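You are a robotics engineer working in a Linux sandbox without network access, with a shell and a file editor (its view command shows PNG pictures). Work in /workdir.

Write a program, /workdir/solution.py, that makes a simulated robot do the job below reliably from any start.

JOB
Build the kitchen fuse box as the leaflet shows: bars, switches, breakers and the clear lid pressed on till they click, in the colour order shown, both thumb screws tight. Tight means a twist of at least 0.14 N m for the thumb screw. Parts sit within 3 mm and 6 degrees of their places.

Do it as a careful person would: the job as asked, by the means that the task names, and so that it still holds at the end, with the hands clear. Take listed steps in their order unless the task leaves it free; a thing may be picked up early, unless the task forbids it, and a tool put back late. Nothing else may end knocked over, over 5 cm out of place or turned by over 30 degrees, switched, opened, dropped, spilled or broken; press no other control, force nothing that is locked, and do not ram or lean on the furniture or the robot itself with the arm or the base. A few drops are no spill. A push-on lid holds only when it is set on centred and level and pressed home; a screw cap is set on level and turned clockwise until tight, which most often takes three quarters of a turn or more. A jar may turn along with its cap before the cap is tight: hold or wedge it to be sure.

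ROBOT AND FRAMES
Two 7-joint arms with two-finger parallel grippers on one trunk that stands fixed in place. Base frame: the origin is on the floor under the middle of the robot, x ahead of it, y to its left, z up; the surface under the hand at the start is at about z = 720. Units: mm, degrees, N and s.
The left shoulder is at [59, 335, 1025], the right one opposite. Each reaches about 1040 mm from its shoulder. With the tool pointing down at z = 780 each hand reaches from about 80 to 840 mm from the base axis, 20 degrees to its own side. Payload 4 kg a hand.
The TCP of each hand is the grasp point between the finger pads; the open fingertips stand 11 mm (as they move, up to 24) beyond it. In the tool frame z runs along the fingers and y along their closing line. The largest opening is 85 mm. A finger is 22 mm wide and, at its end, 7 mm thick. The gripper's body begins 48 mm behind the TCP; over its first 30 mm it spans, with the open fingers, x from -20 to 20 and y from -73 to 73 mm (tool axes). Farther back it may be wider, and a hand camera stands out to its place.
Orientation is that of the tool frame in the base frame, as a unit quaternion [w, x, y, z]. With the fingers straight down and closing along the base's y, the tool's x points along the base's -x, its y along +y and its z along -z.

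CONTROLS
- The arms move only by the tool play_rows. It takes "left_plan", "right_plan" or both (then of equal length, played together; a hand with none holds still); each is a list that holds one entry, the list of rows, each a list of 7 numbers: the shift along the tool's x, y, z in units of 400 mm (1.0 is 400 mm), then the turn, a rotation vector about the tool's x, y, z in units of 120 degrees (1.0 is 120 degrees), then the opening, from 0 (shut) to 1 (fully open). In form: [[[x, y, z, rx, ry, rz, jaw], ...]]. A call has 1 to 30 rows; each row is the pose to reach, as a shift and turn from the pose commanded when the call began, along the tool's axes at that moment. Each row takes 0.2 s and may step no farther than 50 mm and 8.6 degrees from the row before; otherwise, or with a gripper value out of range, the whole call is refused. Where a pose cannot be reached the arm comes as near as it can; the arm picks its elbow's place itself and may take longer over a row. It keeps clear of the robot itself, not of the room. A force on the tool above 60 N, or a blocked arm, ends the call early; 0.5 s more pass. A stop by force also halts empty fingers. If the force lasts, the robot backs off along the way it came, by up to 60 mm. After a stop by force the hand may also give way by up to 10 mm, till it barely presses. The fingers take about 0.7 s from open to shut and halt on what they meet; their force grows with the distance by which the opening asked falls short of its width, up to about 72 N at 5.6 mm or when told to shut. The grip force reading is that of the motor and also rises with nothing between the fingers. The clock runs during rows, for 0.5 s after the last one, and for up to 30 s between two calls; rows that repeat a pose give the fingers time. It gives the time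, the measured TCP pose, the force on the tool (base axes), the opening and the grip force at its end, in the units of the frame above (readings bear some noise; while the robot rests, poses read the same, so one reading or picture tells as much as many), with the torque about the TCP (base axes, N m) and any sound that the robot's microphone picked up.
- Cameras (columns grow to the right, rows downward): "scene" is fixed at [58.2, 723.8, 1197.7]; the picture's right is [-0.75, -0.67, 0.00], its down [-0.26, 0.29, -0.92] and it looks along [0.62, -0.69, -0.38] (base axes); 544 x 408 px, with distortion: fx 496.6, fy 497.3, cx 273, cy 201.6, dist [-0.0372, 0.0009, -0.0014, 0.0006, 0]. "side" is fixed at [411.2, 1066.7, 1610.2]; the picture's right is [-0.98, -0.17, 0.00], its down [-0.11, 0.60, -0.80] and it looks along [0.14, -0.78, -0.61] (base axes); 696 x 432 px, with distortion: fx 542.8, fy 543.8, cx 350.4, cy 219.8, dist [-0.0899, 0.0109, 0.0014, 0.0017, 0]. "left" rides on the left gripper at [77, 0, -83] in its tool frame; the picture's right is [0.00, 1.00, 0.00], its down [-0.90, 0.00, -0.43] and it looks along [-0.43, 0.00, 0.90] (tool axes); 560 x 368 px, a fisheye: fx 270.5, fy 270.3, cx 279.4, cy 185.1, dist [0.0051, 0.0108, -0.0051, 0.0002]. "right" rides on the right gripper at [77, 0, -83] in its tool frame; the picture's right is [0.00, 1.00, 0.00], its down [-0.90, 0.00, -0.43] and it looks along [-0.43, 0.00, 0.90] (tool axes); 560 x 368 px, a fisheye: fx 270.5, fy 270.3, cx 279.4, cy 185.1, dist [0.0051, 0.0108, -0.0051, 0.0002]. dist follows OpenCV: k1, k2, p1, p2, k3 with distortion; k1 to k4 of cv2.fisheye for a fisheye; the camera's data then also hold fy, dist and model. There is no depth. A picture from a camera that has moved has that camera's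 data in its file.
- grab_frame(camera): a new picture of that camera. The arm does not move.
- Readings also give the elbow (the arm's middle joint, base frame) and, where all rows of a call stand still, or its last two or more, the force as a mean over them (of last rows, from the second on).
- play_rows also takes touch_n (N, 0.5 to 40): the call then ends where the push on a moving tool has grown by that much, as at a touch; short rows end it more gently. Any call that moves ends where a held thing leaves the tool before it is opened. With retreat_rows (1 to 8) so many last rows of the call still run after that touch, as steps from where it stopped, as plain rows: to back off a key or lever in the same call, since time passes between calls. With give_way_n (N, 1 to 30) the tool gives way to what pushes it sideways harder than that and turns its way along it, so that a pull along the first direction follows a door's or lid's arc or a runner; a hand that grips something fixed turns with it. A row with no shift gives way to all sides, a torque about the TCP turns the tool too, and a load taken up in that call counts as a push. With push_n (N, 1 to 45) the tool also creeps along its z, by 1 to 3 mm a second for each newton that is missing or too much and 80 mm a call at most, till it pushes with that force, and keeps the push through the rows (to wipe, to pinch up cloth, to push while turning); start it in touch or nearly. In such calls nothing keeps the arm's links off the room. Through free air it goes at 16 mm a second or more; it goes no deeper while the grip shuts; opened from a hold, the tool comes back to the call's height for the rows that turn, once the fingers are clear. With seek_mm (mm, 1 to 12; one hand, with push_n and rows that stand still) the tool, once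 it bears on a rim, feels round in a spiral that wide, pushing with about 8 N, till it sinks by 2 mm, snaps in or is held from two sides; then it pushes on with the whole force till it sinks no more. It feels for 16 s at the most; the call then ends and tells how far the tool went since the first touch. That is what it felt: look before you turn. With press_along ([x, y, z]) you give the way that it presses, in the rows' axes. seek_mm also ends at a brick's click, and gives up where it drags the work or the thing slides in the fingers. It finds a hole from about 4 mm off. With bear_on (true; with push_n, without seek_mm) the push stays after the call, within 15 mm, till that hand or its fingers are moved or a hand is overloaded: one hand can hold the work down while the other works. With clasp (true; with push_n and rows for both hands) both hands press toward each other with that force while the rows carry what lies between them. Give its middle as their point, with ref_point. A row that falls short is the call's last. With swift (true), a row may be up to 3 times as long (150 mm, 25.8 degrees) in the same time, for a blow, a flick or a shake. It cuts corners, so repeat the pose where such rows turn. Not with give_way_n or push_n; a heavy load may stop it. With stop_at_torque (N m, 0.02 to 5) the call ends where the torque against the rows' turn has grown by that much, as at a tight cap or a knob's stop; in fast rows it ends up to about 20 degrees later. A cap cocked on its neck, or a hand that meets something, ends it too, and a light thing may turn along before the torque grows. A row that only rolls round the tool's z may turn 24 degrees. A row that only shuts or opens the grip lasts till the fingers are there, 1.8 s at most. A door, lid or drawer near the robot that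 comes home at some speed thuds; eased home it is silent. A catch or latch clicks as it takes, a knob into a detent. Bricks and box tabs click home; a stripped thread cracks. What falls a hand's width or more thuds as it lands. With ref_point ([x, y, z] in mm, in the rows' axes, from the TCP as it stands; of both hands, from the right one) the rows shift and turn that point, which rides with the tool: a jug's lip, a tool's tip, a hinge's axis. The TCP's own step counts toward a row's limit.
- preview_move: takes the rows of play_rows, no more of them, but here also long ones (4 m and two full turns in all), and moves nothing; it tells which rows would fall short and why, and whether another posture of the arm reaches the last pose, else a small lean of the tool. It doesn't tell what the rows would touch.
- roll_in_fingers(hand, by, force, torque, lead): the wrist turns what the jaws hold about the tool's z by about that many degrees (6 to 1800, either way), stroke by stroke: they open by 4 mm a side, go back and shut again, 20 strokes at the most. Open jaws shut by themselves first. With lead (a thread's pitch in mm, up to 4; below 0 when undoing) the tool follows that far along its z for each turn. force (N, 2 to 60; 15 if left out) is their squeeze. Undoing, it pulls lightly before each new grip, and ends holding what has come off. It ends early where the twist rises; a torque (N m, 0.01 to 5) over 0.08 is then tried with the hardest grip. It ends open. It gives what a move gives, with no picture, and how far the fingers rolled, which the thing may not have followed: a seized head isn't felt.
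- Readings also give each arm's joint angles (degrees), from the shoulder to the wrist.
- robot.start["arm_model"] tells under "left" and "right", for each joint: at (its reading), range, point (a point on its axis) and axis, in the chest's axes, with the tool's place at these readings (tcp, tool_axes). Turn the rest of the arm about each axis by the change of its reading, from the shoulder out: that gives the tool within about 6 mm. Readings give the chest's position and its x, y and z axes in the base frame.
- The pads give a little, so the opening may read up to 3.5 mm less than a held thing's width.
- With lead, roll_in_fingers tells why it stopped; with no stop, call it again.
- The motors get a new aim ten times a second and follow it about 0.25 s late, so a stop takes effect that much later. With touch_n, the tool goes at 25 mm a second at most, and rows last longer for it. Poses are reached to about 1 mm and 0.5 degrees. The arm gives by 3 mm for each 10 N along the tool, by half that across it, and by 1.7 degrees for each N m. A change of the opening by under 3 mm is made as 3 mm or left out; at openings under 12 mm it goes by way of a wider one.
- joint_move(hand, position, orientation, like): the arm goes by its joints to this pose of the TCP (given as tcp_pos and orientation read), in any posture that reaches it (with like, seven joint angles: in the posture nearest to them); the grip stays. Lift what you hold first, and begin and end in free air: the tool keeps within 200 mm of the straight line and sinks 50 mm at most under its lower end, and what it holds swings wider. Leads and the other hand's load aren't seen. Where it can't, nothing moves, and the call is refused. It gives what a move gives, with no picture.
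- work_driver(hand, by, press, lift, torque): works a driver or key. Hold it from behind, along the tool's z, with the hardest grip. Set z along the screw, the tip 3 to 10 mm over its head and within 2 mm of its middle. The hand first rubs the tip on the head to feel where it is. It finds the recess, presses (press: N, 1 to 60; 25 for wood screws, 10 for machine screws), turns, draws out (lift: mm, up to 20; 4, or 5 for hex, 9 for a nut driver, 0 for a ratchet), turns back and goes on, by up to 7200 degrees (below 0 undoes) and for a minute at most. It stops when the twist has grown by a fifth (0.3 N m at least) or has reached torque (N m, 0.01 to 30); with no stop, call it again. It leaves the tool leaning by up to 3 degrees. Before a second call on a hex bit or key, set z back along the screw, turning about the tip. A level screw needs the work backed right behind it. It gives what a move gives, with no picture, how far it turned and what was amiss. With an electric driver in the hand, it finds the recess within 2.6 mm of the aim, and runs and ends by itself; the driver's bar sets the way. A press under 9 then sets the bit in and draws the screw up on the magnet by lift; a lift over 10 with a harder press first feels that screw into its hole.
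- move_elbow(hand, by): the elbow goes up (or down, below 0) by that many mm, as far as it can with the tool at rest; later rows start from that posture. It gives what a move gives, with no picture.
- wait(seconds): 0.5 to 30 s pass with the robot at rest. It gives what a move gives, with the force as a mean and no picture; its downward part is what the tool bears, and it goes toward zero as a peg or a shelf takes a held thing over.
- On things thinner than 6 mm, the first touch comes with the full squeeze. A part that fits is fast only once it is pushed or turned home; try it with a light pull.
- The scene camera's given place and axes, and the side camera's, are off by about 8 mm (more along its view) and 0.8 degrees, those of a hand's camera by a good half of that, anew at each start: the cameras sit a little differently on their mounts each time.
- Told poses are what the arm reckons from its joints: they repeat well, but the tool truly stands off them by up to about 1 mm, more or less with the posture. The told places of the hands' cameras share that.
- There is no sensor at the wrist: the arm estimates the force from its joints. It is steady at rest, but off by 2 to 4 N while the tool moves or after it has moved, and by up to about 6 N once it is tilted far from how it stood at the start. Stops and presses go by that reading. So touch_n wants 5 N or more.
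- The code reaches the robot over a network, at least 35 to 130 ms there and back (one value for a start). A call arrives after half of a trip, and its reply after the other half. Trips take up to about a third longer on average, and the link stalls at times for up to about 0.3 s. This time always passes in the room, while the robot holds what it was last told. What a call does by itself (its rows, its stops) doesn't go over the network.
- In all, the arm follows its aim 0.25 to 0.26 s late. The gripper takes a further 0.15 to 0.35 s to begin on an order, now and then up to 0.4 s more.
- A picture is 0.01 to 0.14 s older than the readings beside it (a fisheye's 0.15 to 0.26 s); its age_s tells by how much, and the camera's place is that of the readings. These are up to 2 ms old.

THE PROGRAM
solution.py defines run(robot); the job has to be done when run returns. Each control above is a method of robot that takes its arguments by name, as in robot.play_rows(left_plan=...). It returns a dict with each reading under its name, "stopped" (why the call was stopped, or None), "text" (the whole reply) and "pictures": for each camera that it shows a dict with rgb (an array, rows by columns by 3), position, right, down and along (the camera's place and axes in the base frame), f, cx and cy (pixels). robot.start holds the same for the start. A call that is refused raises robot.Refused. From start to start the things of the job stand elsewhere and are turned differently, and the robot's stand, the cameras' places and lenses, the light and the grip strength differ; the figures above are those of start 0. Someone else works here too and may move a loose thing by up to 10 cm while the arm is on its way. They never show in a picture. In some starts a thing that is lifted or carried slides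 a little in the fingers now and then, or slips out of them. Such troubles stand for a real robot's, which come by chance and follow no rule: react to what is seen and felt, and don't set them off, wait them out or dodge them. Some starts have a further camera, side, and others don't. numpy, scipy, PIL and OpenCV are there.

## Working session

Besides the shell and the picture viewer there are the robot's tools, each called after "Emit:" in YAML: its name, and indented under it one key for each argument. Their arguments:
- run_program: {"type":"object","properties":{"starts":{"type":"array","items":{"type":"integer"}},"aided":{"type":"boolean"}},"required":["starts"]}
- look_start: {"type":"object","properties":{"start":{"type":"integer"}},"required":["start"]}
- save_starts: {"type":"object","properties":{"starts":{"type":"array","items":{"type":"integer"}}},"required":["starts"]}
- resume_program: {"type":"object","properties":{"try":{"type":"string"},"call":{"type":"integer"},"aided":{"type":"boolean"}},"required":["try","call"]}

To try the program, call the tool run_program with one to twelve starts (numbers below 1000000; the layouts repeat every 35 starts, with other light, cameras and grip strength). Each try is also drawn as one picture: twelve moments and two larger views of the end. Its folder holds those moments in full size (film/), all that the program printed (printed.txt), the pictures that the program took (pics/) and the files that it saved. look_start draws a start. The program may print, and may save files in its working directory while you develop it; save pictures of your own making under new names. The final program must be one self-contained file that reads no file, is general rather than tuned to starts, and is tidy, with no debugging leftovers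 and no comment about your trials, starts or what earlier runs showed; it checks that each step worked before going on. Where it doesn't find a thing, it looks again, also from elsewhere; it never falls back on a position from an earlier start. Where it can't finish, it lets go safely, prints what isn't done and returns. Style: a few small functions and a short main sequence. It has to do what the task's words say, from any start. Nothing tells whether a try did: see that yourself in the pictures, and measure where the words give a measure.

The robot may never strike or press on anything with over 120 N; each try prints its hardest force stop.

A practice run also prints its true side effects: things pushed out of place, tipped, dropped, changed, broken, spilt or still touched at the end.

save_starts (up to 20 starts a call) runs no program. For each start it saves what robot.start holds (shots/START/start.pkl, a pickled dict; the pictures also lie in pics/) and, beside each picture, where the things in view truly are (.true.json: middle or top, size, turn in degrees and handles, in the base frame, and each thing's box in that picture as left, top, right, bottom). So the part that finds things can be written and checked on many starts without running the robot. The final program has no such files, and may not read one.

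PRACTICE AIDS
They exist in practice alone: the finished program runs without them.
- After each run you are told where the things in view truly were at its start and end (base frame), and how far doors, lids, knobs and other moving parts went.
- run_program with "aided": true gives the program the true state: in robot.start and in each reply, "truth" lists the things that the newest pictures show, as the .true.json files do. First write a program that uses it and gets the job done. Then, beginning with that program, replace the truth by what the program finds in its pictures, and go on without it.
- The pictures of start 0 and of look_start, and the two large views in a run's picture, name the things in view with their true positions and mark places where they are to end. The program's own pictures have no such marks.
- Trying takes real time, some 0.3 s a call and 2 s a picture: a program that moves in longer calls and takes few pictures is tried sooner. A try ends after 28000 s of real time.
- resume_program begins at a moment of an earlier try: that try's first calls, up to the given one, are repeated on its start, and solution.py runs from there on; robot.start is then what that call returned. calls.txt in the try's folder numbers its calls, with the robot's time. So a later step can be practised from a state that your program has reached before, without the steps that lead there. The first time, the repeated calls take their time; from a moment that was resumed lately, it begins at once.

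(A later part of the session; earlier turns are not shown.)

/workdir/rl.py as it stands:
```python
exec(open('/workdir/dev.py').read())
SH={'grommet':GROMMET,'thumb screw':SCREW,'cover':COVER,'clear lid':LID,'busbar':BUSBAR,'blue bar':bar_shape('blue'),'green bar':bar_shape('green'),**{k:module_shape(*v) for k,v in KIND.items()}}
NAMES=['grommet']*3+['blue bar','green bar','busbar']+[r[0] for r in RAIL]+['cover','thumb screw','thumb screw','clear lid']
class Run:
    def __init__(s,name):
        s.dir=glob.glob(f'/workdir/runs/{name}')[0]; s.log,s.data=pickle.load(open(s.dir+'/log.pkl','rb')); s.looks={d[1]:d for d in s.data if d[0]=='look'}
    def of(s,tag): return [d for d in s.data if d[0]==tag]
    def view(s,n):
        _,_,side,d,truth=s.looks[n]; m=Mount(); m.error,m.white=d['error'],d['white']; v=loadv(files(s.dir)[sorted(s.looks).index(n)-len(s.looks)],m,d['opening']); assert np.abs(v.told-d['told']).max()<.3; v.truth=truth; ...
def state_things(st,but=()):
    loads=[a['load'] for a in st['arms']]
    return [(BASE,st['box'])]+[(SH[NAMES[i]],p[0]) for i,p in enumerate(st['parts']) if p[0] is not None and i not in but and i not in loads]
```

```bash
cd /workdir && cat src/c_view.py src/a_geom.py
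```

```text
# ---------------------------------------------------------------- pictures and model fits

FREE, LEVEL = (10, 10, 10, 10, 10, 10), (10, 10, 10, 0.05, 0.05, 10)
WOBBLE, STEADY = np.repeat([0.4, 0.1], 3), np.repeat([0.02, 0.005], 3)
TONES = np.array([[1, 0, 1 / 3], [-1, -1, 1 / 3], [0, 1, 1 / 3]])
CAMERA = shift(77, 0, -83) @ turn(Y, -25.5) @ turn(Z, 90)


class Mount:
    """The correction from a hand camera's told place to its true one, and the colour that it shows for white."""

    def __init__(self):
        self.error, self.white = SAME, np.array([142, 136, 127])


class View:
    """One picture of a hand camera."""

    def __init__(self, picture, mount, opening):
        self.rgb, self.mount, self.opening = picture['rgb'].astype(np.float32), mount, opening
        self.focal, self.centre = np.array([picture['f'], picture['fy']]), np.array([picture['cx'], picture['cy']])
        self.dist, self.told = np.array(picture['dist']), camera_pose(picture)
        self.tool = self.told @ inv(CAMERA)

    @property
    def pose(self):
        return self.told @ self.mount.error

    @property
    def hand(self):
        return hand_shape(round(self.opening)), self.tool

    def project(self, points):
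        pose = self.pose
        local = (points - pose[:3, 3]) @ pose[:3, :3]
        off_axis = np.hypot(local[..., 0], local[..., 1]) + 1e-6
        angle = np.arctan2(off_axis, local[..., 2])
        scale = angle * np.polyval([*self.dist[::-1], 1], angle * angle) / off_axis
        return local[..., :2] * scale[..., None] * self.focal + self.centre

    def tones(self, points):
        """Red against green, blue against green and lightness, as logarithms, where the points fall."""
        return np.log((sample(self.rgb, self.project(points)) + 4) / (self.mount.white + 4)) @ TONES

    def inside(self, pixels, margin=3):
        size = np.array(self.rgb.shape[1::-1])
        return (pixels > margin).all(-1) & (pixels < size - margin).all(-1) & (norm(pixels - self.centre) < 285 - margin)


def camera_pose(picture):
    pose = shift(picture['position'])
    pose[:3, :3] = Rotation.from_matrix(np.array([picture[k] for k in ('right', 'down', 'along')]).T).as_matrix()
    return pose


def sample(image, pixels):
    """Values of an image between its pixels."""
    flat = np.zeros((pixels.size // 2000 + 1, 1000, 2), np.float32)
    flat.ravel()[:pixels.size] = pixels.ravel()
    values = cv2.remap(image, flat, None, cv2.INTER_LINEAR, borderMode=cv2.BORDER_REPLICATE)
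    return values.reshape((-1,) + image.shape[2:])[:pixels.size // 2].reshape(pixels.shape[:-1] + image.shape[2:])


def unhidden(view, points, keep, things):
    """Those of the kept points that are in the picture and behind none of the things."""
    keep = np.flatnonzero(keep)
    keep = keep[view.inside(view.project(points[keep]))]
    for shape, pose in [*things, view.hand]:
        keep = keep[~shape.hides(pose, view.pose[:3, 3], points[keep])]
    return keep


def seen_edges(view, shape, pose, others):
    """Indices of the shape's edge points that the view shows."""
    points = carry(pose, shape.edge)
    sight = unit((view.pose[:3, 3] - points) @ pose[:3, :3])
    a, b = (sight * shape.edge_a).sum(1), (sight * shape.edge_b).sum(1)
    smooth = (shape.edge_a * shape.edge_b).sum(1) > 0.5
    return unhidden(view, points, np.where(smooth, a * b < 0, np.maximum(a, b) > 0), [(shape, pose), *others])


def trace(view, points, along, reach):
    """For points on model edges: pixels across to the picture's edge, its strength, and pixels per mm of shift."""
    pixels = view.project(points)
    slopes = np.stack([view.project(points + 0.1 * axis) - pixels for axis in (X, Y, Z)], -1) * 10
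    tangent = unit((slopes @ along[..., None])[..., 0])
    normal = tangent[:, ::-1] * (1, -1)
    offsets = np.arange(-np.ceil(1.6 * reach) - 1.5, np.ceil(1.6 * reach) + 1.6, 0.5)
    line = pixels[:, None] + offsets[:, None] * normal[:, None]
    profile = sum(sample(view.rgb, line + k * tangent[:, None]) for k in (-1.5, 0, 1.5)) / 3
    contrast = norm(profile[:, 2:] - profile[:, :-2]) / np.sqrt(profile[:, 1:-1].mean(-1) / 120 + 0.1)
    offsets, before, here, after = offsets[2:-2], contrast[:, :-2], contrast[:, 1:-1], contrast[:, 2:]
    merit = np.sqrt(here) * ((here >= before) & (here >= after)) * np.exp(-0.5 * (offsets / reach) ** 2)
    if reach < 1.5:
        across, lengthwise = (d @ pixels.T - (d * pixels).sum(1)[:, None] for d in (normal, tangent))
        rival = (np.abs(lengthwise) < 4) & (np.abs(tangent @ tangent.T) > 0.9) & (np.abs(across) > 0.7)
        for side in BOTH:
            merit *= side * offsets <= np.where(rival & (side * across > 0), side * across / 2, 99).min(1)[:, None]
    best = np.arange(len(points)), merit.argmax(1)
    fine = (before - after)[best] / (2 * (before + after - 2 * here)[best] - 1e-6)
    strength = here[best] * (merit[best] > 0)
    return offsets[best[1]] + 0.5 * fine.clip(-1, 1), strength ** 2 / (strength ** 2 + 100), (normal[:, None] @ slopes)[:, 0]


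def edge_marks(view, shape, poses, others=()):
    """For poses near the first: how sharply the picture shows the shape's edges, its outline above all, as a logarithm."""
    seen = seen_edges(view, shape, poses[0], others)
    points, sight = carry(poses, shape.edge[seen]), carry(inv(poses[0]), view.pose[None, :3, 3]) - shape.edge[seen]
    pixels = view.project(points)
    across = unit(view.project(points + shape.edge_along[seen] @ poses[0, :3, :3].T) - pixels)[..., ::-1] * (0.8, -0.8)
    one, other = sample(view.rgb, pixels + across), sample(view.rgb, pixels - across)
    contrast = norm(one - other) / np.sqrt((one + other).mean(-1) / 240 + 0.1)
    inner = (sight * shape.edge_a[seen]).sum(1) * (sight * shape.edge_b[seen]).sum(1) > 0
    groups = 2 * shape.edge_group[seen] + inner
    groups = np.unique(groups)[:, None] == groups
    sizes, floors = groups.sum(1), np.where(groups @ inner, 0.6, 0.1)
    return np.log(contrast / (contrast + 15) @ groups.T / sizes + floors) @ np.sqrt(sizes) / np.sqrt(sizes).sum().clip(1)


def leverage(slopes, points, pivot):
    """Pixels that each point moves for a small twist in the pivot's frame."""
    return np.c_[slopes @ pivot[:3, :3], np.radians(np.cross(points - pivot[:3, 3], slopes)) @ pivot[:3, :3]]


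def twisted(pose, pivot, step):
    return pivot @ twist(step) @ inv(pivot) @ pose


def strict_mean(shares, weights):
    """A mean that counts a share near zero heavily."""
    return float(np.exp(np.average(np.log(np.maximum(shares, 0) + 0.08), weights=weights + 1e-9)) - 0.08)


def fit(shape, guess, views, others=(), slack=FREE, pivot=None, reaches=(3, 2, 1.2, 0.8), wobble=WOBBLE, remount=0.0):
    """Lays the shape's edges on those in the pictures; returns its pose and the share of its edges that were met.

    slack is the guess's uncertainty in the pivot's frame and wobble that of each camera place.
    With remount, the error that all pictures of one camera share is put into its mount.
    """
    pivot, count = guess if pivot is None else pivot, len(views)
    same = np.array([[a.mount is b.mount for a in views] for b in views], float)
    doubt = np.kron(same, np.diag(remount * np.repeat([25, 0.25], 3))) + np.kron(np.eye(count), np.diag(wobble ** 2))
    prior = block_diag(np.diag(1 / np.square(slack)), inv(doubt))
    steps, seen = np.zeros((count + 1, 6)), [None] * count
    for stage, reach in enumerate(reaches):
        pose, rows, gaps, strengths, groups = twisted(guess, pivot, steps[0]), [], [], [], []
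        for k, view in enumerate(views):
            place = twisted(pose, view.pose, -steps[k + 1])
            if stage % 2 == 0:
                seen[k] = seen_edges(view, shape, place, others)
            if len(seen[k]) > 3:
                points = carry(place, shape.edge[seen[k]])
                gap, strength, slopes = trace(view, points, shape.edge_along[seen[k]] @ place[:3, :3].T, reach)
                row = np.zeros((len(points), count + 1, 6))
                row[:, 0], row[:, k + 1] = leverage(slopes, points, pivot), -leverage(slopes, points, view.pose)
                rows.append(row.reshape(len(points), -1)), gaps.append(gap), strengths.append(strength)
                groups.append(shape.edge_group[seen[k]])
        if not rows:
            return guess, 0.0
        rows, gaps, strengths = np.vstack(rows), np.concatenate(gaps), np.concatenate(strengths)
        step = np.zeros(steps.size)
        for _ in range(4):
            weighted = rows.T * strengths / (1 + (2 * (gaps - rows @ step) / reach) ** 2) / reach
            step = np.linalg.solve(weighted @ rows + prior, weighted @ gaps - prior @ steps.ravel())
        steps += step.reshape(-1, 6)
    for mount in {view.mount for view in views} if remount else ():
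        mount.error = mount.error @ twist(steps[1:][[view.mount is mount for view in views]].mean(0))
    groups, met = np.concatenate(groups), strengths * np.exp(-((gaps - rows @ step) / 0.8) ** 2)
    sizes = np.bincount(groups)
    return twisted(guess, pivot, steps[0]), strict_mean(np.bincount(groups, met) / sizes.clip(1), np.sqrt(sizes))
"""Builds the kitchen fuse box from its kit, finding every part with the two hand cameras."""
import collections
import functools
import itertools

import cv2
import numpy as np
from scipy.linalg import block_diag
from scipy.spatial.transform import Rotation

# ---------------------------------------------------------------- poses (4 x 4, mm and degrees)

X, Y, Z = np.eye(3)
SAME, BOTH = np.eye(4), (1, -1)
CORNERS = np.array(list(itertools.product(BOTH, repeat=3)))


def turn(axis, degrees):
    """Pose that turns about an axis through the origin."""
    return twist(np.r_[0, 0, 0, np.asarray(axis, float) * degrees])


def shift(*xyz):
    pose = np.eye(4)
    pose[:3, 3] = np.ravel(xyz)
    return pose


def twist(steps):
    """Poses from shifts and rotation vectors, six numbers each."""
    steps = np.asarray(steps, float)
    poses = np.broadcast_to(np.eye(4), steps.shape[:-1] + (4, 4)).copy()
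    poses[..., :3, :3] = Rotation.from_rotvec(steps[..., 3:], degrees=True).as_matrix()
    poses[..., :3, 3] = steps[..., :3]
    return poses


def untwist(pose):
    return np.concatenate([pose[..., :3, 3], Rotation.from_matrix(pose[..., :3, :3]).as_rotvec(degrees=True)], -1)


def nudge(pose, steps):
    """The pose shifted along, and turned on the spot about, the base axes."""
    moves = twist(steps)
    out = moves @ pose
    out[..., :3, 3] = pose[..., :3, 3] + moves[..., :3, 3]
    return out


def apart(pose, other):
    """The step that nudges the other pose on to this one."""
    step = untwist(pose @ inv(other))
    step[..., :3] = pose[..., :3, 3] - other[..., :3, 3]
    return step


def carry(pose, points):
    return points @ np.swapaxes(pose[..., :3, :3], -1, -2) + pose[..., None, :3, 3]


def unit(vectors):
    return vectors / (norm(vectors)[..., None] + 1e-9)


def norm(vectors):
    return np.sqrt((vectors * vectors).sum(-1))


inv = np.linalg.inv


# ---------------------------------------------------------------- shapes

class Block:
    """A coloured cuboid, or the upright cylinder within it."""

    def __init__(self, colour, x, y, z, round_=False):
        spans = np.array([(-s / 2, s / 2) if np.isscalar(s) else sorted(s) for s in (x, y, z)], float)
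        self.colour, self.round = colour, round_
        self.mid, self.half = spans.mean(1), (spans[:, 1] - spans[:, 0]) / 2

    def shifted(self, offset):
        return Block(self.colour, *np.c_[self.mid + offset - self.half, self.mid + offset + self.half], self.round)

    def holds(self, points):
        reach = np.abs(points - self.mid) / self.half
        return (reach.max(-1) < 1) & ((norm(reach[..., :2]) < 1) | (not self.round))

    def ring(self, count):
        angles = np.arange(count) * 2 * np.pi / count
        return np.c_[np.cos(angles), np.sin(angles), 0 * angles]

    def edges(self, step):
        """Points on the edges, each with the normals of the two faces that meet there."""
        if self.round:
            radius, ring = self.half[0], self.ring(24)
            for out, up in itertools.product(self.ring(max(8, int(6.3 * radius / step))), (Z, -Z)):
                yield self.mid + out * radius + up * self.half, up, out
            for a, b in zip(ring, np.roll(ring, 1, 0)):
                for along in spread(self.half[2], step):
                    yield self.mid + unit(a + b) * radius + along * Z, a, b
            return
        for axis, a, b in ((X, Y, Z), (Y, Z, X), (Z, X, Y)):
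            for s, t, along in itertools.product((1, -1), (1, -1), spread(self.half @ axis, step)):
                yield self.mid + (s * a + t * b) * self.half + along * axis, s * a, t * b

    def faces(self, step):
        """Points on the faces, with their normals."""
        for axis, a, b in ((X, Y, Z), (Y, Z, X), (Z, X, Y))[2 * self.round:]:
            for s, u, v in itertools.product((1, -1), spread(self.half @ a, step), spread(self.half @ b, step)):
                if not self.round or np.hypot(u, v) < self.half[0]:
                    yield self.mid + s * axis * self.half + u * a + v * b, s * axis
        if self.round:
            for out, up in itertools.product(self.ring(max(6, int(6.3 * self.half[0] / step))), spread(self.half[2], step)):
                yield self.mid + out * self.half[0] + up * Z, out


def spread(half, step):
    """Evenly spread places along a stretch; none on one that is very short."""
    count = max(1, round(2 * half / step)) if half > 0.6 else 0
    return ((np.arange(count) + 0.5) / max(count, 1) * 2 - 1) * half


def disc(colour, x, y, radius, z):
    return Block(colour, (x - radius, x + radius), (y - radius, y + radius), z, True)


class Shape:
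    """A union of blocks, with points along the edges and over the faces that show."""

    def __init__(self, blocks, step=4.0):
        self.blocks, self.step = blocks, step
        self.mids, self.halves = np.array([b.mid for b in blocks]), np.array([b.half for b in blocks])
        self.cores = self.halves * [(0.8, 0.8, 1) if b.round else (1, 1, 1) for b in blocks]
        self.low, self.high = (self.mids - self.halves).min(0), (self.mids + self.halves).max(0)
        self.centre = (self.low + self.high) / 2
        self.corners = (self.mids[:, None] + self.halves[:, None] * CORNERS).reshape(-1, 3)
        if not step:
            return
        edges, faces = [], []
        for index, block in enumerate(blocks):
            at, a, b = np.array(list(block.edges(step))).transpose(1, 0, 2)
            over_a, over_b, beyond = (self.colour_at(at + 0.05 * d, block) for d in (a - b, b - a, a + b))
            thin = (block.half[2] < 0.6) & (a[:, 2] + b[:, 2] < 0)
            shows = (over_a != block.colour) & (over_b != block.colour) & ((over_a == '') | (over_b == '')) & ~thin
            edges.append(np.c_[at, a, b, np.full(len(at), index)][shows])
            at, out = np.array(list(block.faces(step * 1.3))).transpose(1, 0, 2)
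            faces.append(np.c_[at, out, np.full(len(at), index)][self.colour_at(at + 0.05 * out, block) == ''])
        edges, faces = np.vstack(edges), np.vstack(faces)
        self.edge, self.edge_a, self.edge_b, self.edge_block = edges[:, :3], edges[:, 3:6], edges[:, 6:9], edges[:, 9].astype(int)
        self.edge_along = unit(np.cross(self.edge_a, self.edge_b))
        self.edge_group = 3 * self.edge_block + np.abs(self.edge_along).argmax(1)
        self.face, self.face_out, self.face_block = faces[:, :3], faces[:, 3:6], faces[:, 6].astype(int)
        colours = np.array([b.colour for b in blocks])
        self.edge_colour, self.face_colour = colours[self.edge_block], colours[self.face_block]
        self.pieces = {c: Shape([b for b in blocks if b.colour == c], 0) for c in dict.fromkeys(colours)}

    def colour_at(self, points, skip):
        colours = np.full(len(points), '', object)
        for block in self.blocks:
            if block is not skip:
                colours[block.holds(points)] = block.colour
        return colours

    def hides(self, pose, eye, points):
        """Which of the points the shape hides from the eye."""
        origin = (eye - pose[:3, 3]) @ pose[:3, :3]
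        slopes = 1 / ((points - eye) @ pose[:3, :3] + 1e-9)
        hidden = crosses(slopes, self.centre[None] - origin, (self.high - self.low)[None] / 2)
        if hidden.any():
            thick = self.cores.min(1) > 0.3
            hidden[hidden] = crosses(slopes[hidden], self.mids[thick] - origin, self.cores[thick] - 0.15)
        return hidden


def crosses(slopes, mids, halves):
    """Which sight lines from the origin pass through any of the cuboids."""
    enter, leave = 0.0, 0.998
    for slope, mid, half in zip(slopes.T[..., None], mids.T, halves.T):
        enter, leave = np.maximum(enter, mid * slope - half * np.abs(slope)), np.minimum(leave, mid * slope + half * np.abs(slope))
    return (enter < leave).any(-1)
```

```bash
cd /workdir && cp -r src src_ctx12 && ls runs | tail -14 && cat t59.py && cat t50.py | head -40 && grep -c "SKIPPING" runs/029_*/dev.txt && grep -h "Trouble" runs/029_*/printed.txt | sed 's/the [a-z]* \(breaker\|bar\|switch\)/the X/' | sort | uniq -c | sort -rn | head -30
```

```text
028_start154
028_start155
029_start142
029_start143
029_start144
029_start156
029_start157
029_start158
029_start159
029_start160
029_start161
029_start162
029_start164
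029_start165
exec(open('rl.py').read())
def loadpic(r,n,dots=True,crop=(150,100,410,368)):
    d=[x for x in r.of('load') if x[1]==n][0]; v=r.view(n)
    return overlay(v,[(SH[d[2]],v.tool@d[4])],crop=crop,scale=1.5,dots=dots)
def sightpic(r,n,dots=False):
    d=[x for x in r.of('sight') if x[1]==n][0]; v=r.view(n)
    return overlay(v,[(SH[NAMES[d[2]]],d[4][0])],size=(390,402),dots=dots,pad=25)
if __name__=='__main__':
    r=Run('029_start159'); q=Run('029_start157')
    sheet([sightpic(r,741,1),sightpic(r,822,1),loadpic(r,834),loadpic(q,570),loadpic(q,595),loadpic(q,595,False)],3)
exec(open('rl.py').read())
exec(open('tail.py').read().split('def snap')[0].split('class Logged')[0])
def restore(b,s):
    for p,(pose,p.sure,_,p.fitted,p.tumbled,p.handled,p.last) in zip(b.parts,s['parts']):
        if pose is not None: p.place(pose)
    b.mat.place(s['box']); b.base.place(s['box'])
    b.scenery=[Thing(n,LEAFLET if n=='leaflet' else Shape([Block('',*zip(m-h,m+h)) for m,h in bl],0),pose) for n,bl,pose in s['scenery']]
    for a,d in zip(b.arms,s['arms']):
        a.mount.error,a.mount.white,a.held,a.grip,a.jaw=d['error'],d['white'],d['held'],d['grip'],d['jaw']; a.load=None if d['load'] is None else b.parts[d['load']]
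class Rb:
    def __init__(s,k): s.start=pickle.load(open(f'shots/{k}/start.pkl','rb'))
def bench_at(r,n=None):
    rb=Rb(0); rb.start.update(pickle.load(open(r.dir+'/start.pkl','rb'))); b=Bench(rb)
    st=[d for d in r.of('state') if n is None or d[1]==n][-1]; restore(b,st[3]); return b,b.parts[st[2]]
if __name__=='__main__':
    r=Run('023_start74'); b,p=bench_at(r)
    print(p.name,p.pose.round(2))
    room=b.room(p); print('reaches',room.reaches(p))
    c=room.holds(p,p.grips,p.pose); print(np.isfinite(c).sum((1,2)), c.min())
    seat=b.base.pose@p.seat; e=room.holds(p,p.grips,seat,50); print(np.isfinite(e).sum((1,2)), np.isfinite(e+c).sum((1,2)))
    print(len(room.rests(p,p.steady_ups)),len(room.rests(p,p.steady_ups,True)))
    ims=[]
    for n in sorted(r.looks)[-6:]:
        v=r.view(n); ims.append(overlay(v,[(COVER,p.pose),(MAT,b.base.pose)][:1],crop=(0,0,560,368),scale=1))
    sheet(ims,3)
    t=time.time(); m,h=next_hop(b,p); print(time.time()-t,m.name,h.arm.side,h.grip.width,h.cost,(h.start@h.grasp).round(2),h.grasp.round(2),h.target.round(2))
    print([len(g.tools) for g in p.grips],[g.costs.min() for g in p.grips])
runs/029_start142/dev.txt:0
runs/029_start143/dev.txt:1
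runs/029_start144/dev.txt:0
runs/029_start156/dev.txt:0
runs/029_start157/dev.txt:0
runs/029_start158/dev.txt:0
runs/029_start159/dev.txt:0
runs/029_start160/dev.txt:0
runs/029_start161/dev.txt:0
runs/029_start162/dev.txt:1
runs/029_start164/dev.txt:1
runs/029_start165/dev.txt:1
     15 Trouble: the left arm was stopped on its way
     10 Trouble: the X has slipped out of the fingers
     10 Trouble: the X does not click
      4 Trouble: the thumb screw has slipped out of the fingers
      3 Trouble: the X is not to be found
      2 Trouble: the cover has slipped out of the fingers
      2 Trouble: the busbar has slipped out of the fingers
      2 Trouble: the blank module has slipped out of the fingers
      2 Trouble: the X is not where it was
      2 Trouble: the X does not go in
      1 Trouble: the right arm was stopped on its way
      1 Trouble: the hand has no room with the thumb screw
      1 Trouble: the grommet is not free for the fingers
      1 Trouble: the clear lid has slipped out of the fingers
      1 Trouble: the X was not grasped as planned
```

```bash
cd /workdir && cat src/h_plan.py; cat ed.py; cat rl.py | head -60
```

```text
# ---------------------------------------------------------------- choosing grasps

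PLAY = 7
HOP_COST = 3.5
MARGINS, TIGHT = ((2, 4), (5, 12)), ((1, 4), (4, 12))
WRIST = [disc('', 0, 0, 43, (-150, -95)), disc('', 0, 0, 48, (-250, -150)), Block('', (45, 104), 46, (-125, -68))]
Grip = collections.namedtuple('Grip', 'tools costs width leeway')
Hop = collections.namedtuple('Hop', 'arm start grasp grip target cost')


def skin(blocks, step, sides=1):
    """Points over the faces of blocks, or with two sides only along their edges."""
    points = []
    for block in blocks:
        grid = np.array(list(itertools.product(*(np.linspace(-1, 1, int(2 * half / step) + 2) for half in block.half))))
        grid = grid[(np.abs(grid) == 1).sum(1) >= sides]
        if block.round:
            grid[:, :2] /= norm(grid[:, :2]).clip(1)[:, None]
        points.append(block.mid + grid * block.half)
    return np.vstack(points).astype(np.float32)


@functools.cache
def hand_points(width):
    """Points on the fingers, wherever they are while they shut on this width, and points on the rest of the hand."""
    opening, tip = min(width + PLAY, FULL_OPENING), fingertip(width)
    pads, blocks = [Block('', 22, (s * width / 2, s * (opening / 2 + 7)), (tip - 37.5, tip)) for s in BOTH], hand_shape(opening).blocks
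    rest, kept = np.r_[skin(blocks[4:], 15), skin(WRIST, 25)], []
    rest = rest[np.argsort(-norm(rest * (2, 1, 1) + 150 * Z))]
    while len(rest):
        kept.append(rest[0])
        rest = rest[norm(rest - rest[0]) > np.clip(-rest[0, 2] / 3, 9, 30)]
    return np.r_[skin(pads, 5.6, 2), skin(blocks[2:4], 8, 2)], np.array(kept)


def clear_of(shape, tools, width, axis=0 * X):
    """Indices of the tool poses at which the hand touches the shape at most on its faces across the axis."""
    keep = np.arange(len(tools))
    for points, (margin, _) in zip(hand_points(width), MARGINS):
        points = carry(tools[keep], points)
        for mid, half in zip(shape.mids, shape.halves + np.where(axis, -0.5, margin)):
            clear = ~(np.abs(points - mid.astype(np.float32)) < half).all(-1).any(-1)
            keep, points = keep[clear], points[clear]
    return keep


def grip_across(axis, shape, block, sides=BOTH):
    """The tool poses, in a part's frame, at which the pads take one of its blocks; one side will do for a part with twins."""
    width, a, b, tips = 2 * block.half @ axis, np.roll(axis, 1), np.roll(axis, 2), []
    for side, angle in itertools.product(sides, range(0, 360, 15)):
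        tip = shift(block.mid) @ turn(axis, angle)
        tip[:3, :3] = tip[:3, :3] @ np.array([side * a, side * axis, -b]).T
        steps = (spread(block.half @ way + 6, np.clip(block.half @ way / 3.5, 1.8, 12)) for way in (a, b))
        tips += [shift(u * a + v * b) @ tip for u, v in itertools.product(*steps)]
    face = np.array([block.mid + (u * a + v * b) * block.half for u, v in itertools.product(spread(1, 1 / 6), repeat=2)])
    local = carry(inv(tips), face)
    touched = (np.abs(local[..., 0]) < 10) & (np.abs(local[..., 2] + 18.75) < 18)
    share = (touched.mean(1) * max(1, 4 * (block.half @ a) * (block.half @ b) / 450)).clip(0, 1)
    lever = norm(touched @ face / touched.sum(1, keepdims=True).clip(1) - shape.centre)
    tools, costs = np.float32(tips @ shift(0, 0, -fingertip(width)))[share > 0.16], (4 * (1 - share) ** 2 + lever / 40)[share > 0.16]
    keep = clear_of(shape, tools, width, axis)
    return Grip(tools[keep], costs[keep], width, 2.5)


def pinched(shape, tips, least):
    """For fingertip poses at which the pads would meet a shape nearly face to face: tool poses, costs and widths.

    A pinch is the better the less it slants and the farther from the pads' ends it bears.
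    """
    local = carry(np.float32(inv(tips)), np.float32(shape.edge))
    x, y, z = np.moveaxis(local, -1, 0)
    between, on_pad, contacts = (np.abs(x) < 12) & (z < 1), (np.abs(x) < 9.5) & (z < -1.5), []
    for side in BOTH:
        met = on_pad & (side * y > np.where(between, side * y, -99).max(1, keepdims=True) - 1)
        contacts.append(np.where(met.any(1)[:, None], (met[:, None] @ local)[:, 0] / met.sum(1, keepdims=True).clip(1), -side * 99))
    across, middle = contacts[0] - contacts[1], (contacts[0] + contacts[1]) / 2
    slants, widths = norm(across[:, ::2]) / across[:, 1].clip(1), np.ceil(across[:, 1] / 3 + 0.3).astype(int) * 3
    depths = np.min([np.minimum(-contact[:, 2], 12 - np.abs(contact[:, 0])) for contact in contacts], 0)
    good = (across[:, 1] > least) & (widths <= FULL_OPENING - PLAY) & (slants < 0.5)
    tools = tips[good] @ twist(np.c_[middle[good] * Y - fingertip(widths[good, None]) * Z, 0 * middle[good]])
    return tools, 4 * slants[good] + 14 / depths[good], widths[good]


class Room:
    """The space that the things on the bench leave to the hands."""

    def __init__(self, arms, things, margins=MARGINS):
        self.arms, self.margins = arms, margins
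        self.maps = {margin: height_map(things, margin) for margin in (0, *np.ravel(margins))}

    def costs(self, tools, width, rise=30):
        """For each arm, what speaks against each pose, come to from so far above: lean, stretch, posture and crowding."""
        flat = tools.reshape(-1, 4, 4).astype(np.float32)
        lines = np.array([arm.kinematics.line(flat) for arm in self.arms])
        spans, lean = np.maximum(norm(lines) + 4, norm(lines + rise * Z)), np.degrees(np.arccos(-flat[:, 2, 2].clip(-1, 1)))
        reached = (lean < 63) & (spans < LONGEST_SPAN) & (spans > 330)
        costs, keep = (lean / 45) ** 2 + ((spans - 695).clip(0) / 35) ** 2, np.flatnonzero(reached.any(0))
        for points, (least, ample) in zip(hand_points(width), self.margins):
            points = carry(flat[keep], points)
            clear = (points[..., 2] - height_at(self.maps[least], points)).min(1) > 0.7 * least
            keep, points = keep[clear], points[clear]
            costs[:, keep] += (1 - (points[..., 2] - height_at(self.maps[ample], points)).min(1) / ample).clip(0, 1)
        total = np.full(costs.shape, np.inf, np.float32)
        for index, arm in enumerate(self.arms):
            own = keep[reached[index, keep]]
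            total[index, own] = costs[index, own] + arm.kinematics.postures(flat[own])[1].min(1) / 2
        return np.where(total < 40, total, np.inf).reshape(len(self.arms), *tools.shape[:-2])

    def holds(self, part, grips, pose, rise=30):
        """The costs of holding a part at a pose, by arm, twin and grasp."""
        return np.concatenate([self.costs(pose @ part.twins[:, None] @ grip.tools, grip.width, rise) for grip in grips], -1)

    def reaches(self, part):
        return np.isfinite(self.holds(part, part.grips, part.pose)).any()

    def pinches(self, part):
        """Grasps that meet a small part askew from the robot's side: good enough to lift it out of a tight spot."""
        chance, least, found = np.random.default_rng(), 0.6 * part.grips[0].width, []
        for _ in range(50):
            tips = twist(chance.uniform((-16, 0, -3, 0, 0, 0), (16, 0, 8, 0, 0, 0), (8000, 6)))
            turns = twist(np.zeros((len(tips), 6)))
            turns[:, :3, :3] = Rotation.from_euler('ZXY', chance.uniform((-55, -14, -40), (55, 14, -5), (len(tips), 3)), degrees=True).as_matrix()
            tips = inv(part.pose) @ shift(part.middle) @ turns @ DOWN @ tips
            found.append(pinched(part.shape, tips, least))
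        tools, costs, widths = map(np.concatenate, zip(*found))
        for width in np.unique(widths):
            own = np.flatnonzero(widths == width)
            totals = self.costs(part.pose @ tools[own], width, 10).min(0) + costs[own]
            best = own[totals.argsort()[:min(np.isfinite(totals).sum(), 20)]]
            yield Grip(tools[best], costs[best], width, max(width - least, PLAY - 1))

    def rests(self, part, ups, on_table=False):
        """Poses in which a part can be put down on free stretches of the mat, or lying on the table in front of it."""
        heights, size, spots = self.maps[0], norm(part.shape.high - part.shape.low) / 2, []
        floor, ground = (TABLE, np.roll(heights, -58, 0) > MAT_TOP - 2) if on_table else (MAT_TOP, heights > MAT_TOP - 2)
        clear, airy, footing = (cv2.distanceTransform(np.uint8(mask), cv2.DIST_L2, 5) for mask in (heights < floor + 2, heights < MAT_TOP + 15, ground))
        space = np.minimum(clear, footing * max(1, size / 75))
        cells = np.argwhere(space[::4, ::4] > 20) * 4
        merit = np.minimum(airy[tuple(cells.T)], 90) + 2 * np.minimum(space[tuple(cells.T)], max(45, size)) - 0.2 * np.abs(cells[:, 0] - 200)
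        while len(cells) and len(spots) < 6:
            spots.append(cells[merit.argmax()])
            far = norm(cells - spots[-1]) > 90
            cells, merit = cells[far], merit[far]
        poses = [shift(*(spot + AREA_LOW), floor) @ turn(Z, yaw) @ part.resting(up)
                 for spot, yaw, up in itertools.product(spots, range(0, 360, 30), ups) if not (on_table and up[2] > 0.9)]
        core = part.shape.centre + (part.shape.edge - part.shape.centre) / max(1, size / 50)
        return [pose for pose in poses if min(height_at(clear, carry(pose, part.shape.edge)).min(), height_at(footing, carry(pose, core)).min()) > 4]


def cheapest_hop(room, part, grips, targets, ends, rise=30):
    """The best grasp of a part, and the target to bring it to; ends are the costs at the targets, by arm, twin and grasp."""
    start = room.holds(part, grips, part.pose, rise) + np.concatenate([grip.costs + 2 * part.misses[grip.width] for grip in grips])
    totals = start.min(1) + np.min(ends, (0, 2), initial=np.inf) if targets else np.array([])
    if not np.isfinite(totals).any():
        return None
    arm, grasp = np.unravel_index(totals.argmin(), totals.shape)
    target, twin = divmod(np.argmin([end[arm, :, grasp] for end in ends]), len(part.twins))
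    tool, grip = [(tool, grip) for grip in grips for tool in grip.tools][grasp]
    return Hop(room.arms[arm], part.pose @ part.twins[start[arm, :, grasp].argmin()], tool, grip, targets[target] @ part.twins[twin], totals.min())


def hop_towards(room, part, targets):
    """The first move of the cheapest way to bring a part to one of the targets, with put-downs and new grasps where needed.

    Low targets are preferred, and a last grasp at which the hand's camera looks down on the target.
    """
    quality = np.concatenate([grip.costs for grip in part.grips])
    sights = unit((np.concatenate([grip.tools for grip in part.grips]) @ CAMERA)[:, :3, 3])
    drawbacks = quality * part.snaps + 12 * (1 - sights[:, 2].clip(0) ** 2) ** 4
    ends = [1.5 * room.holds(part, part.grips, target, 50) + drawbacks + (target - targets[0])[2, 3] / 8 for target in targets]
    hop = cheapest_hop(room, part, part.grips, targets, ends)
    if (hop and hop.cost < HOP_COST + 5) or not room.reaches(part):
        return hop
    rests, stops = [], []
    for on_table in (False, True):
        more = room.rests(part, part.steady_ups, on_table)
        rests, stops = rests + more, stops + [room.holds(part, part.grips, rest) for rest in more]
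        later, onward = [], np.min(ends, (0, 2))
        for _ in range(3 if rests else 0):
            later = np.array(stops) + HOP_COST + (np.min(stops, 2) + quality + onward).min((1, 2))[:, None, None, None]
            onward = np.minimum(onward, later.min((0, 2)))
        if hop := cheapest_hop(room, part, part.grips, targets + rests, [*ends, *later]):
            return hop


def hop_aside(room, part, away_from):
    """A move that puts a part down in the open, well away from a spot, by a square grasp or else askew."""
    rests = room.rests(part, part.steady_ups)
    nearness = [4 * np.clip(1.5 - norm(middle_of(part.shape, rest)[:3, 3] - away_from) / 130, 0, 1) for rest in rests]
    grips = part.grips if room.reaches(part) else list(room.pinches(part))
    return cheapest_hop(room, part, grips, rests, [room.holds(part, grips, rest) + near for rest, near in zip(rests, nearness)], 10)
def sub(p,a,b):
    import glob; p=glob.glob(f'/workdir/src/{p}_*.py')[0] if len(p)==1 else p
    s=open(p).read(); assert s.count(a)==1,(p,a,s.count(a)); open(p,'w').write(s.replace(a,b))
def between(p,a,b,new):
    import glob; p=glob.glob(f'/workdir/src/{p}_*.py')[0] if len(p)==1 else p
    s=open(p).read(); i=s.index(a); j=s.index(b,i) if b else len(s); open(p,'w').write(s[:i]+new+s[j:])
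exec(open('/workdir/dev.py').read())
SH={'grommet':GROMMET,'thumb screw':SCREW,'cover':COVER,'clear lid':LID,'busbar':BUSBAR,'blue bar':bar_shape('blue'),'green bar':bar_shape('green'),**{k:module_shape(*v) for k,v in KIND.items()}}
NAMES=['grommet']*3+['blue bar','green bar','busbar']+[r[0] for r in RAIL]+['cover','thumb screw','thumb screw','clear lid']
class Run:
    def __init__(s,name):
        s.dir=glob.glob(f'/workdir/runs/{name}')[0]; s.log,s.data=pickle.load(open(s.dir+'/log.pkl','rb')); s.looks={d[1]:d for d in s.data if d[0]=='look'}
    def of(s,tag): return [d for d in s.data if d[0]==tag]
    def view(s,n):
        _,_,side,d,truth=s.looks[n]; m=Mount(); m.error,m.white=d['error'],d['white']; v=loadv(files(s.dir)[sorted(s.looks).index(n)-len(s.looks)],m,d['opening']); assert np.abs(v.told-d['told']).max()<.3; v.truth=truth; v.n=n; v.side=side; return v
def state_things(st,but=()):
    loads=[a['load'] for a in st['arms']]
    return [(BASE,st['box'])]+[(SH[NAMES[i]],p[0]) for i,p in enumerate(st['parts']) if p[0] is not None and i not in but and i not in loads]
```

```bash
cd /workdir && for s in 143 162 164 165; do echo == $s; grep -A14 "SKIPPING" runs/029_start$s/dev.txt | cut -c1-190 | head -14; done | head -64; echo; sed -n '/\[5[5-9][0-9] /p;/\[6[0-3][0-9] /p' runs/029_start157/dev.txt | cut -c1-170 | head -70
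```

```text
== 143
[1148 t2213 r2984] SKIPPING PRESS
[1156 t2224 r2994]    . play_ push_25 [708.3 -47.1 846.6] F [-3.6  0.2 24.6] M [-0.32, 0.21, -0.01] heard: snap
[1157 t2224 r2996]   pressed [  0.5 -27.2  18.2   0.5  -0.2   0.2] True
[1158 t2226 r2998] FITTED clear lid
[1161 t2232 r3004] The fuse box is built.
== 162
[934 t1762 r2420] SKIPPING PRESS
[942 t1772 r2434]    . play_ push_25 [706.3  18.1 846.5] F [-0.9 -1.9 24.4] M [0.57, 0.32, -0.13] heard: snap
[943 t1773 r2435]   pressed [-0.8 30.1 21.8  0.4 -0.2  0.2] True
[944 t1774 r2437] FITTED clear lid
[947 t1779 r2443] The fuse box is built.
== 164
[1075 t2025 r2814] SKIPPING PRESS
[1082 t2034 r2821]   lower short 1.4
[1083 t2036 r2826]    . play_ push_25 [706.3  20.7 846.2] F [-4.4  5.3 25.7] M [0.15, -0.03, 0.16] heard: snap
[1084 t2037 r2828]   pressed [-0.4 32.3 21.9 -0.2 -0.1  0.2] True
[1085 t2038 r2830] FITTED clear lid
[1088 t2043 r2835] The fuse box is built.
== 165
[945 t1784 r2559] SKIPPING PRESS
[952 t1792 r2567]   lower short 2.8
[953 t1794 r2571]    . play_ push_25 [706.7  22.6 846.3] F [-5.1  1.1 26.1] M [0.3, 0.07, -0.02] heard: snap
[954 t1795 r2573]   pressed [ 0.1 34.4 22.6 -0.3 -0.5  0.1] True
[955 t1796 r2575] FITTED clear lid
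[958 t1801 r2581] The fuse box is built.

[552 t1023 r1437] FITTED blue breaker
[552 t1023 r1437] HOP black breaker [ 652.6 -234.9  770.2] up[ 0. -0.  1.] yaw90 right w45 lean 15>15 cost 5.2 to [706.9  29.5 776.1] up [0. 0. 1.]
[558 t1036 r1447]   sight black breaker [-0.5  0.1 -0.6  0.1  0.2 -0.2] [0.6, 0.6] 
[566 t1048 r1462]   load [ 0.2 -0.1  0.6 -0.1  1.6 -0.1] 0.44 w45.0 g[-0.3  0.   1. ] 
[566 t1048 r1463]   box [-0.15, -0.59, -1.62, -0.02, -0.0, 0.09] [0.4, 0.41]
[570 t1054 r1473]   load [-0.8  0.1 -0.2 -0.1 -1.4 -0.1] 0.62 w45.0 g[-0.2  0.   1. ] 
[570 t1054 r1474]   box [-0.08, -0.72, -1.57, -0.02, -0.01, 0.04] [0.38, 0.38]
[572 t1059 r1480]   in at [ 0.   0.3  0.7  0.1 -0.3 -0. ] release -0.0
[573 t1062 r1486]    . play_ push_25 [707.8  34.8 811.9] F [-1.3 -0.6 25.1] M [-0.43, 0.47, 0.14] heard: snap
[574 t1062 r1488]   pressed [ 0.2 -0.8 -0.6  0.5 -0.5 -0. ] True
[579 t1069 r1495] FITTED black breaker
[579 t1069 r1495] HOP black breaker [ 754.3 -275.2  770.2] up[ 0. -0.  1.] yaw90 right w45 lean 15>15 cost 5.8 to [707.   48.1 776.1] up [0. 0. 1.]
[583 t1074 r1499]   sight black breaker [-0.1  0.4 -0.3  0.2  0.1  0.1] [0.59, 0.59] 
[591 t1087 r1516]   load [ 1.8  0.2  1.6 -0.3  2.1 -0.3] 0.41 w45.0 g[-0.3  0.   1. ] 
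[591 t1087 r1518]   box [-0.17, -0.5, -1.31, -0.02, -0.0, 0.1] [0.42, 0.42]
[595 t1094 r1528]   load [-0.1  0.2  0.1 -0.2  0.1 -0.5] 0.41 w45.0 g[-0.2  0.   1. ] 
[595 t1094 r1528]   box [-0.17, -0.87, -1.46, 0.0, 0.03, 0.08] [0.38, 0.38]
[597 t1099 r1537]    . play_ touch6 [709.   52.9 819.5] F [-0.9  4.5 -1. ] M [-0.2, -0.3, 0.16] stopped in row 12 (right hand): touch
[599 t1102 r1542]    . play_ touch6 [708.4  52.9 819.4] F [-0.8  4.4 -1.4] M [-0.22, -0.4, 0.08] stopped in row 3 (right hand): touch
[601 t1104 r1549]    . play_ touch6 [707.8  52.6 819.3] F [-0.4  3.  -0.9] M [-0.25, -0.05, 0.07] stopped in row 3 (right hand): touch
[603 t1107 r1556]    . play_ touch6 [708.4  53.5 819.3] F [-0.9 -0.8 -1.1] M [0.0, -0.15, 0.0] stopped in row 6 (right hand): touch
[605 t1110 r1563]    . play_ touch6 [707.6  52.4 819.2] F [ 0.6  3.6 -0.2] M [-0.03, -0.17, 0.12] stopped in row 4 (right hand): touch
[607 t1112 r1570]    . play_ touch6 [707.6  52.6 819.4] F [-0.4  2.9 -1.6] M [0.14, -0.24, 0.16] stopped in row 4 (right hand): touch
[609 t1115 r1576]    . play_ touch6 [707.4  52.5 822. ] F [-0.6  4.   0.5] M [-0.03, -0.17, 0.11] stopped in row 5 (right hand): touch
[611 t1117 r1583]    . play_ touch6 [708.   52.6 819.2] F [-0.5  3.7 -1.2] M [0.03, 0.14, 0.17] stopped in row 5 (right hand): touch
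[613 t1120 r1588]    . play_ touch6 [708.6  52.8 819.2] F [-0.2  2.6 -1.2] M [-0.04, -0.03, 0.15] stopped in row 4 (right hand): touch
[615 t1122 r1594]    . play_ touch6 [708.2  52.2 819.3] F [-0.3  4.2 -3.1] M [-0.07, -0.13, 0.17] stopped in row 5 (right hand): touch
[617 t1125 r1600]    . play_ touch6 [707.2  52.4 820. ] F [ 0.   1.  -0.7] M [-0.01, 0.01, 0.11] stopped in row 4 (right hand): touch
[619 t1127 r1604]    . play_ touch6 [708.3  55.  819.2] F [-2.  -0.4  0.4] M [0.07, -0.18, 0.07] stopped in row 3 (right hand): touch
[621 t1130 r1610]    . play_ touch6 [708.   54.4 819.1] F [-0.3  1.3  0. ] M [0.11, -0.28, 0.09] stopped in row 6 (right hand): touch
[623 t1132 r1616]    . play_ touch6 [707.7  52.5 819.1] F [-0.5  1.3  0.3] M [-0.05, -0.18, 0.07] stopped in row 4 (right hand): touch
[625 t1135 r1621]    . play_ touch6 [707.7  52.2 819.4] F [ 1.   2.4 -1.7] M [0.19, -0.15, 0.09] stopped in row 4 (right hand): touch
[627 t1138 r1627]    . play_ touch6 [707.7  53.7 819.2] F [-1.9  1.4 -1.5] M [-0.13, -0.24, 0.08] stopped in row 5 (right hand): touch
[629 t1140 r1633]    . play_ touch6 [707.3  52.4 819.3] F [-2.1  2.5 -1.5] M [-0.1, -0.28, 0.02] stopped in row 4 (right hand): touch
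[631 t1142 r1637]    . play_ touch6 [708.4  55.4 819. ] F [-0.4  0.8  1.3] M [-0.11, -0.09, 0.03] stopped in row 4 (right hand): touch
[633 t1145 r1642]    . play_ touch6 [707.5  55.  819.1] F [-1.3  1.   0.1] M [-0.17, -0.29, 0.06] stopped in row 5 (right hand): touch
[635 t1148 r1647]    . play_ touch6 [707.7  52.1 819.2] F [-1.9  2.8 -0.3] M [-0.35, -0.27, 0.03] stopped in row 4 (right hand): touch
[637 t1150 r1652]    . play_ touch6 [707.2  52.4 819.4] F [-0.6  1.9 -1. ] M [-0.13, -0.12, 0.01] stopped in row 4 (right hand): touch
[639 t1153 r1656]    . play_ touch6 [708.   55.9 819.1] F [-1.4  0.7  1.3] M [-0.15, -0.1, 0.04] stopped in row 5 (right hand): touch
```

```bash
cd /workdir && cat t63.py; echo ------; cat t64.py; ls -la v/slides*
```

```text
exec(open('rl.py').read())
out=[]
for d in sorted(glob.glob('runs/02[589]_*'))[int(sys.argv[1])::2]:
    r=Run(d.split('/')[1])
    for _,n,name,h0,h1,grip in r.of('load'):
        try: v=r.view(n)
        except Exception: continue
        shape=SH[name]; pads=v.tool@shift(0,0,fingertip(grip)-10)
        m=edge_marks(v,shape,twisted(v.tool@h0,pads,SLIDES))
        out.append((d[5:],n,name,m.astype(np.float32),-v.tool[2,:3]))
pickle.dump(out,open(f'v/slides{sys.argv[1]}.pkl','wb')); print(len(out))
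------
exec(open('rl.py').read())
D=sum((pickle.load(open(f'v/slides{k}.pkl','rb')) for k in (0,1)),[]); D.sort(key=lambda d:d[:2])
size=norm(SLIDES*(1,1,1,1,.5,1))
cap=float(sys.argv[1]); n=0
for run,call,name,m,g in D:
    a=(m-0.03*size).argmax(); b=(m-np.minimum(0.03*size,cap+0.004*size)).argmax()
    if norm((SLIDES[a]-SLIDES[b])*(1,1,1,1,.5,1))>2.5 or (len(sys.argv)>2 and size[a]>4):
        n+=1; print(run[2:3]+run[-3:],call,name[:10],'old',SLIDES[a,::2],'new',SLIDES[b,::2],'gain %.2f'%(m[b]-m[a]),'g',g[::2].round(1))
print(n,len(D))
-rw-r--r-- 1 agent agent 19178678 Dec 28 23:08 v/slides0.pkl
-rw-r--r-- 1 agent agent 19088462 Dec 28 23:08 v/slides1.pkl
```

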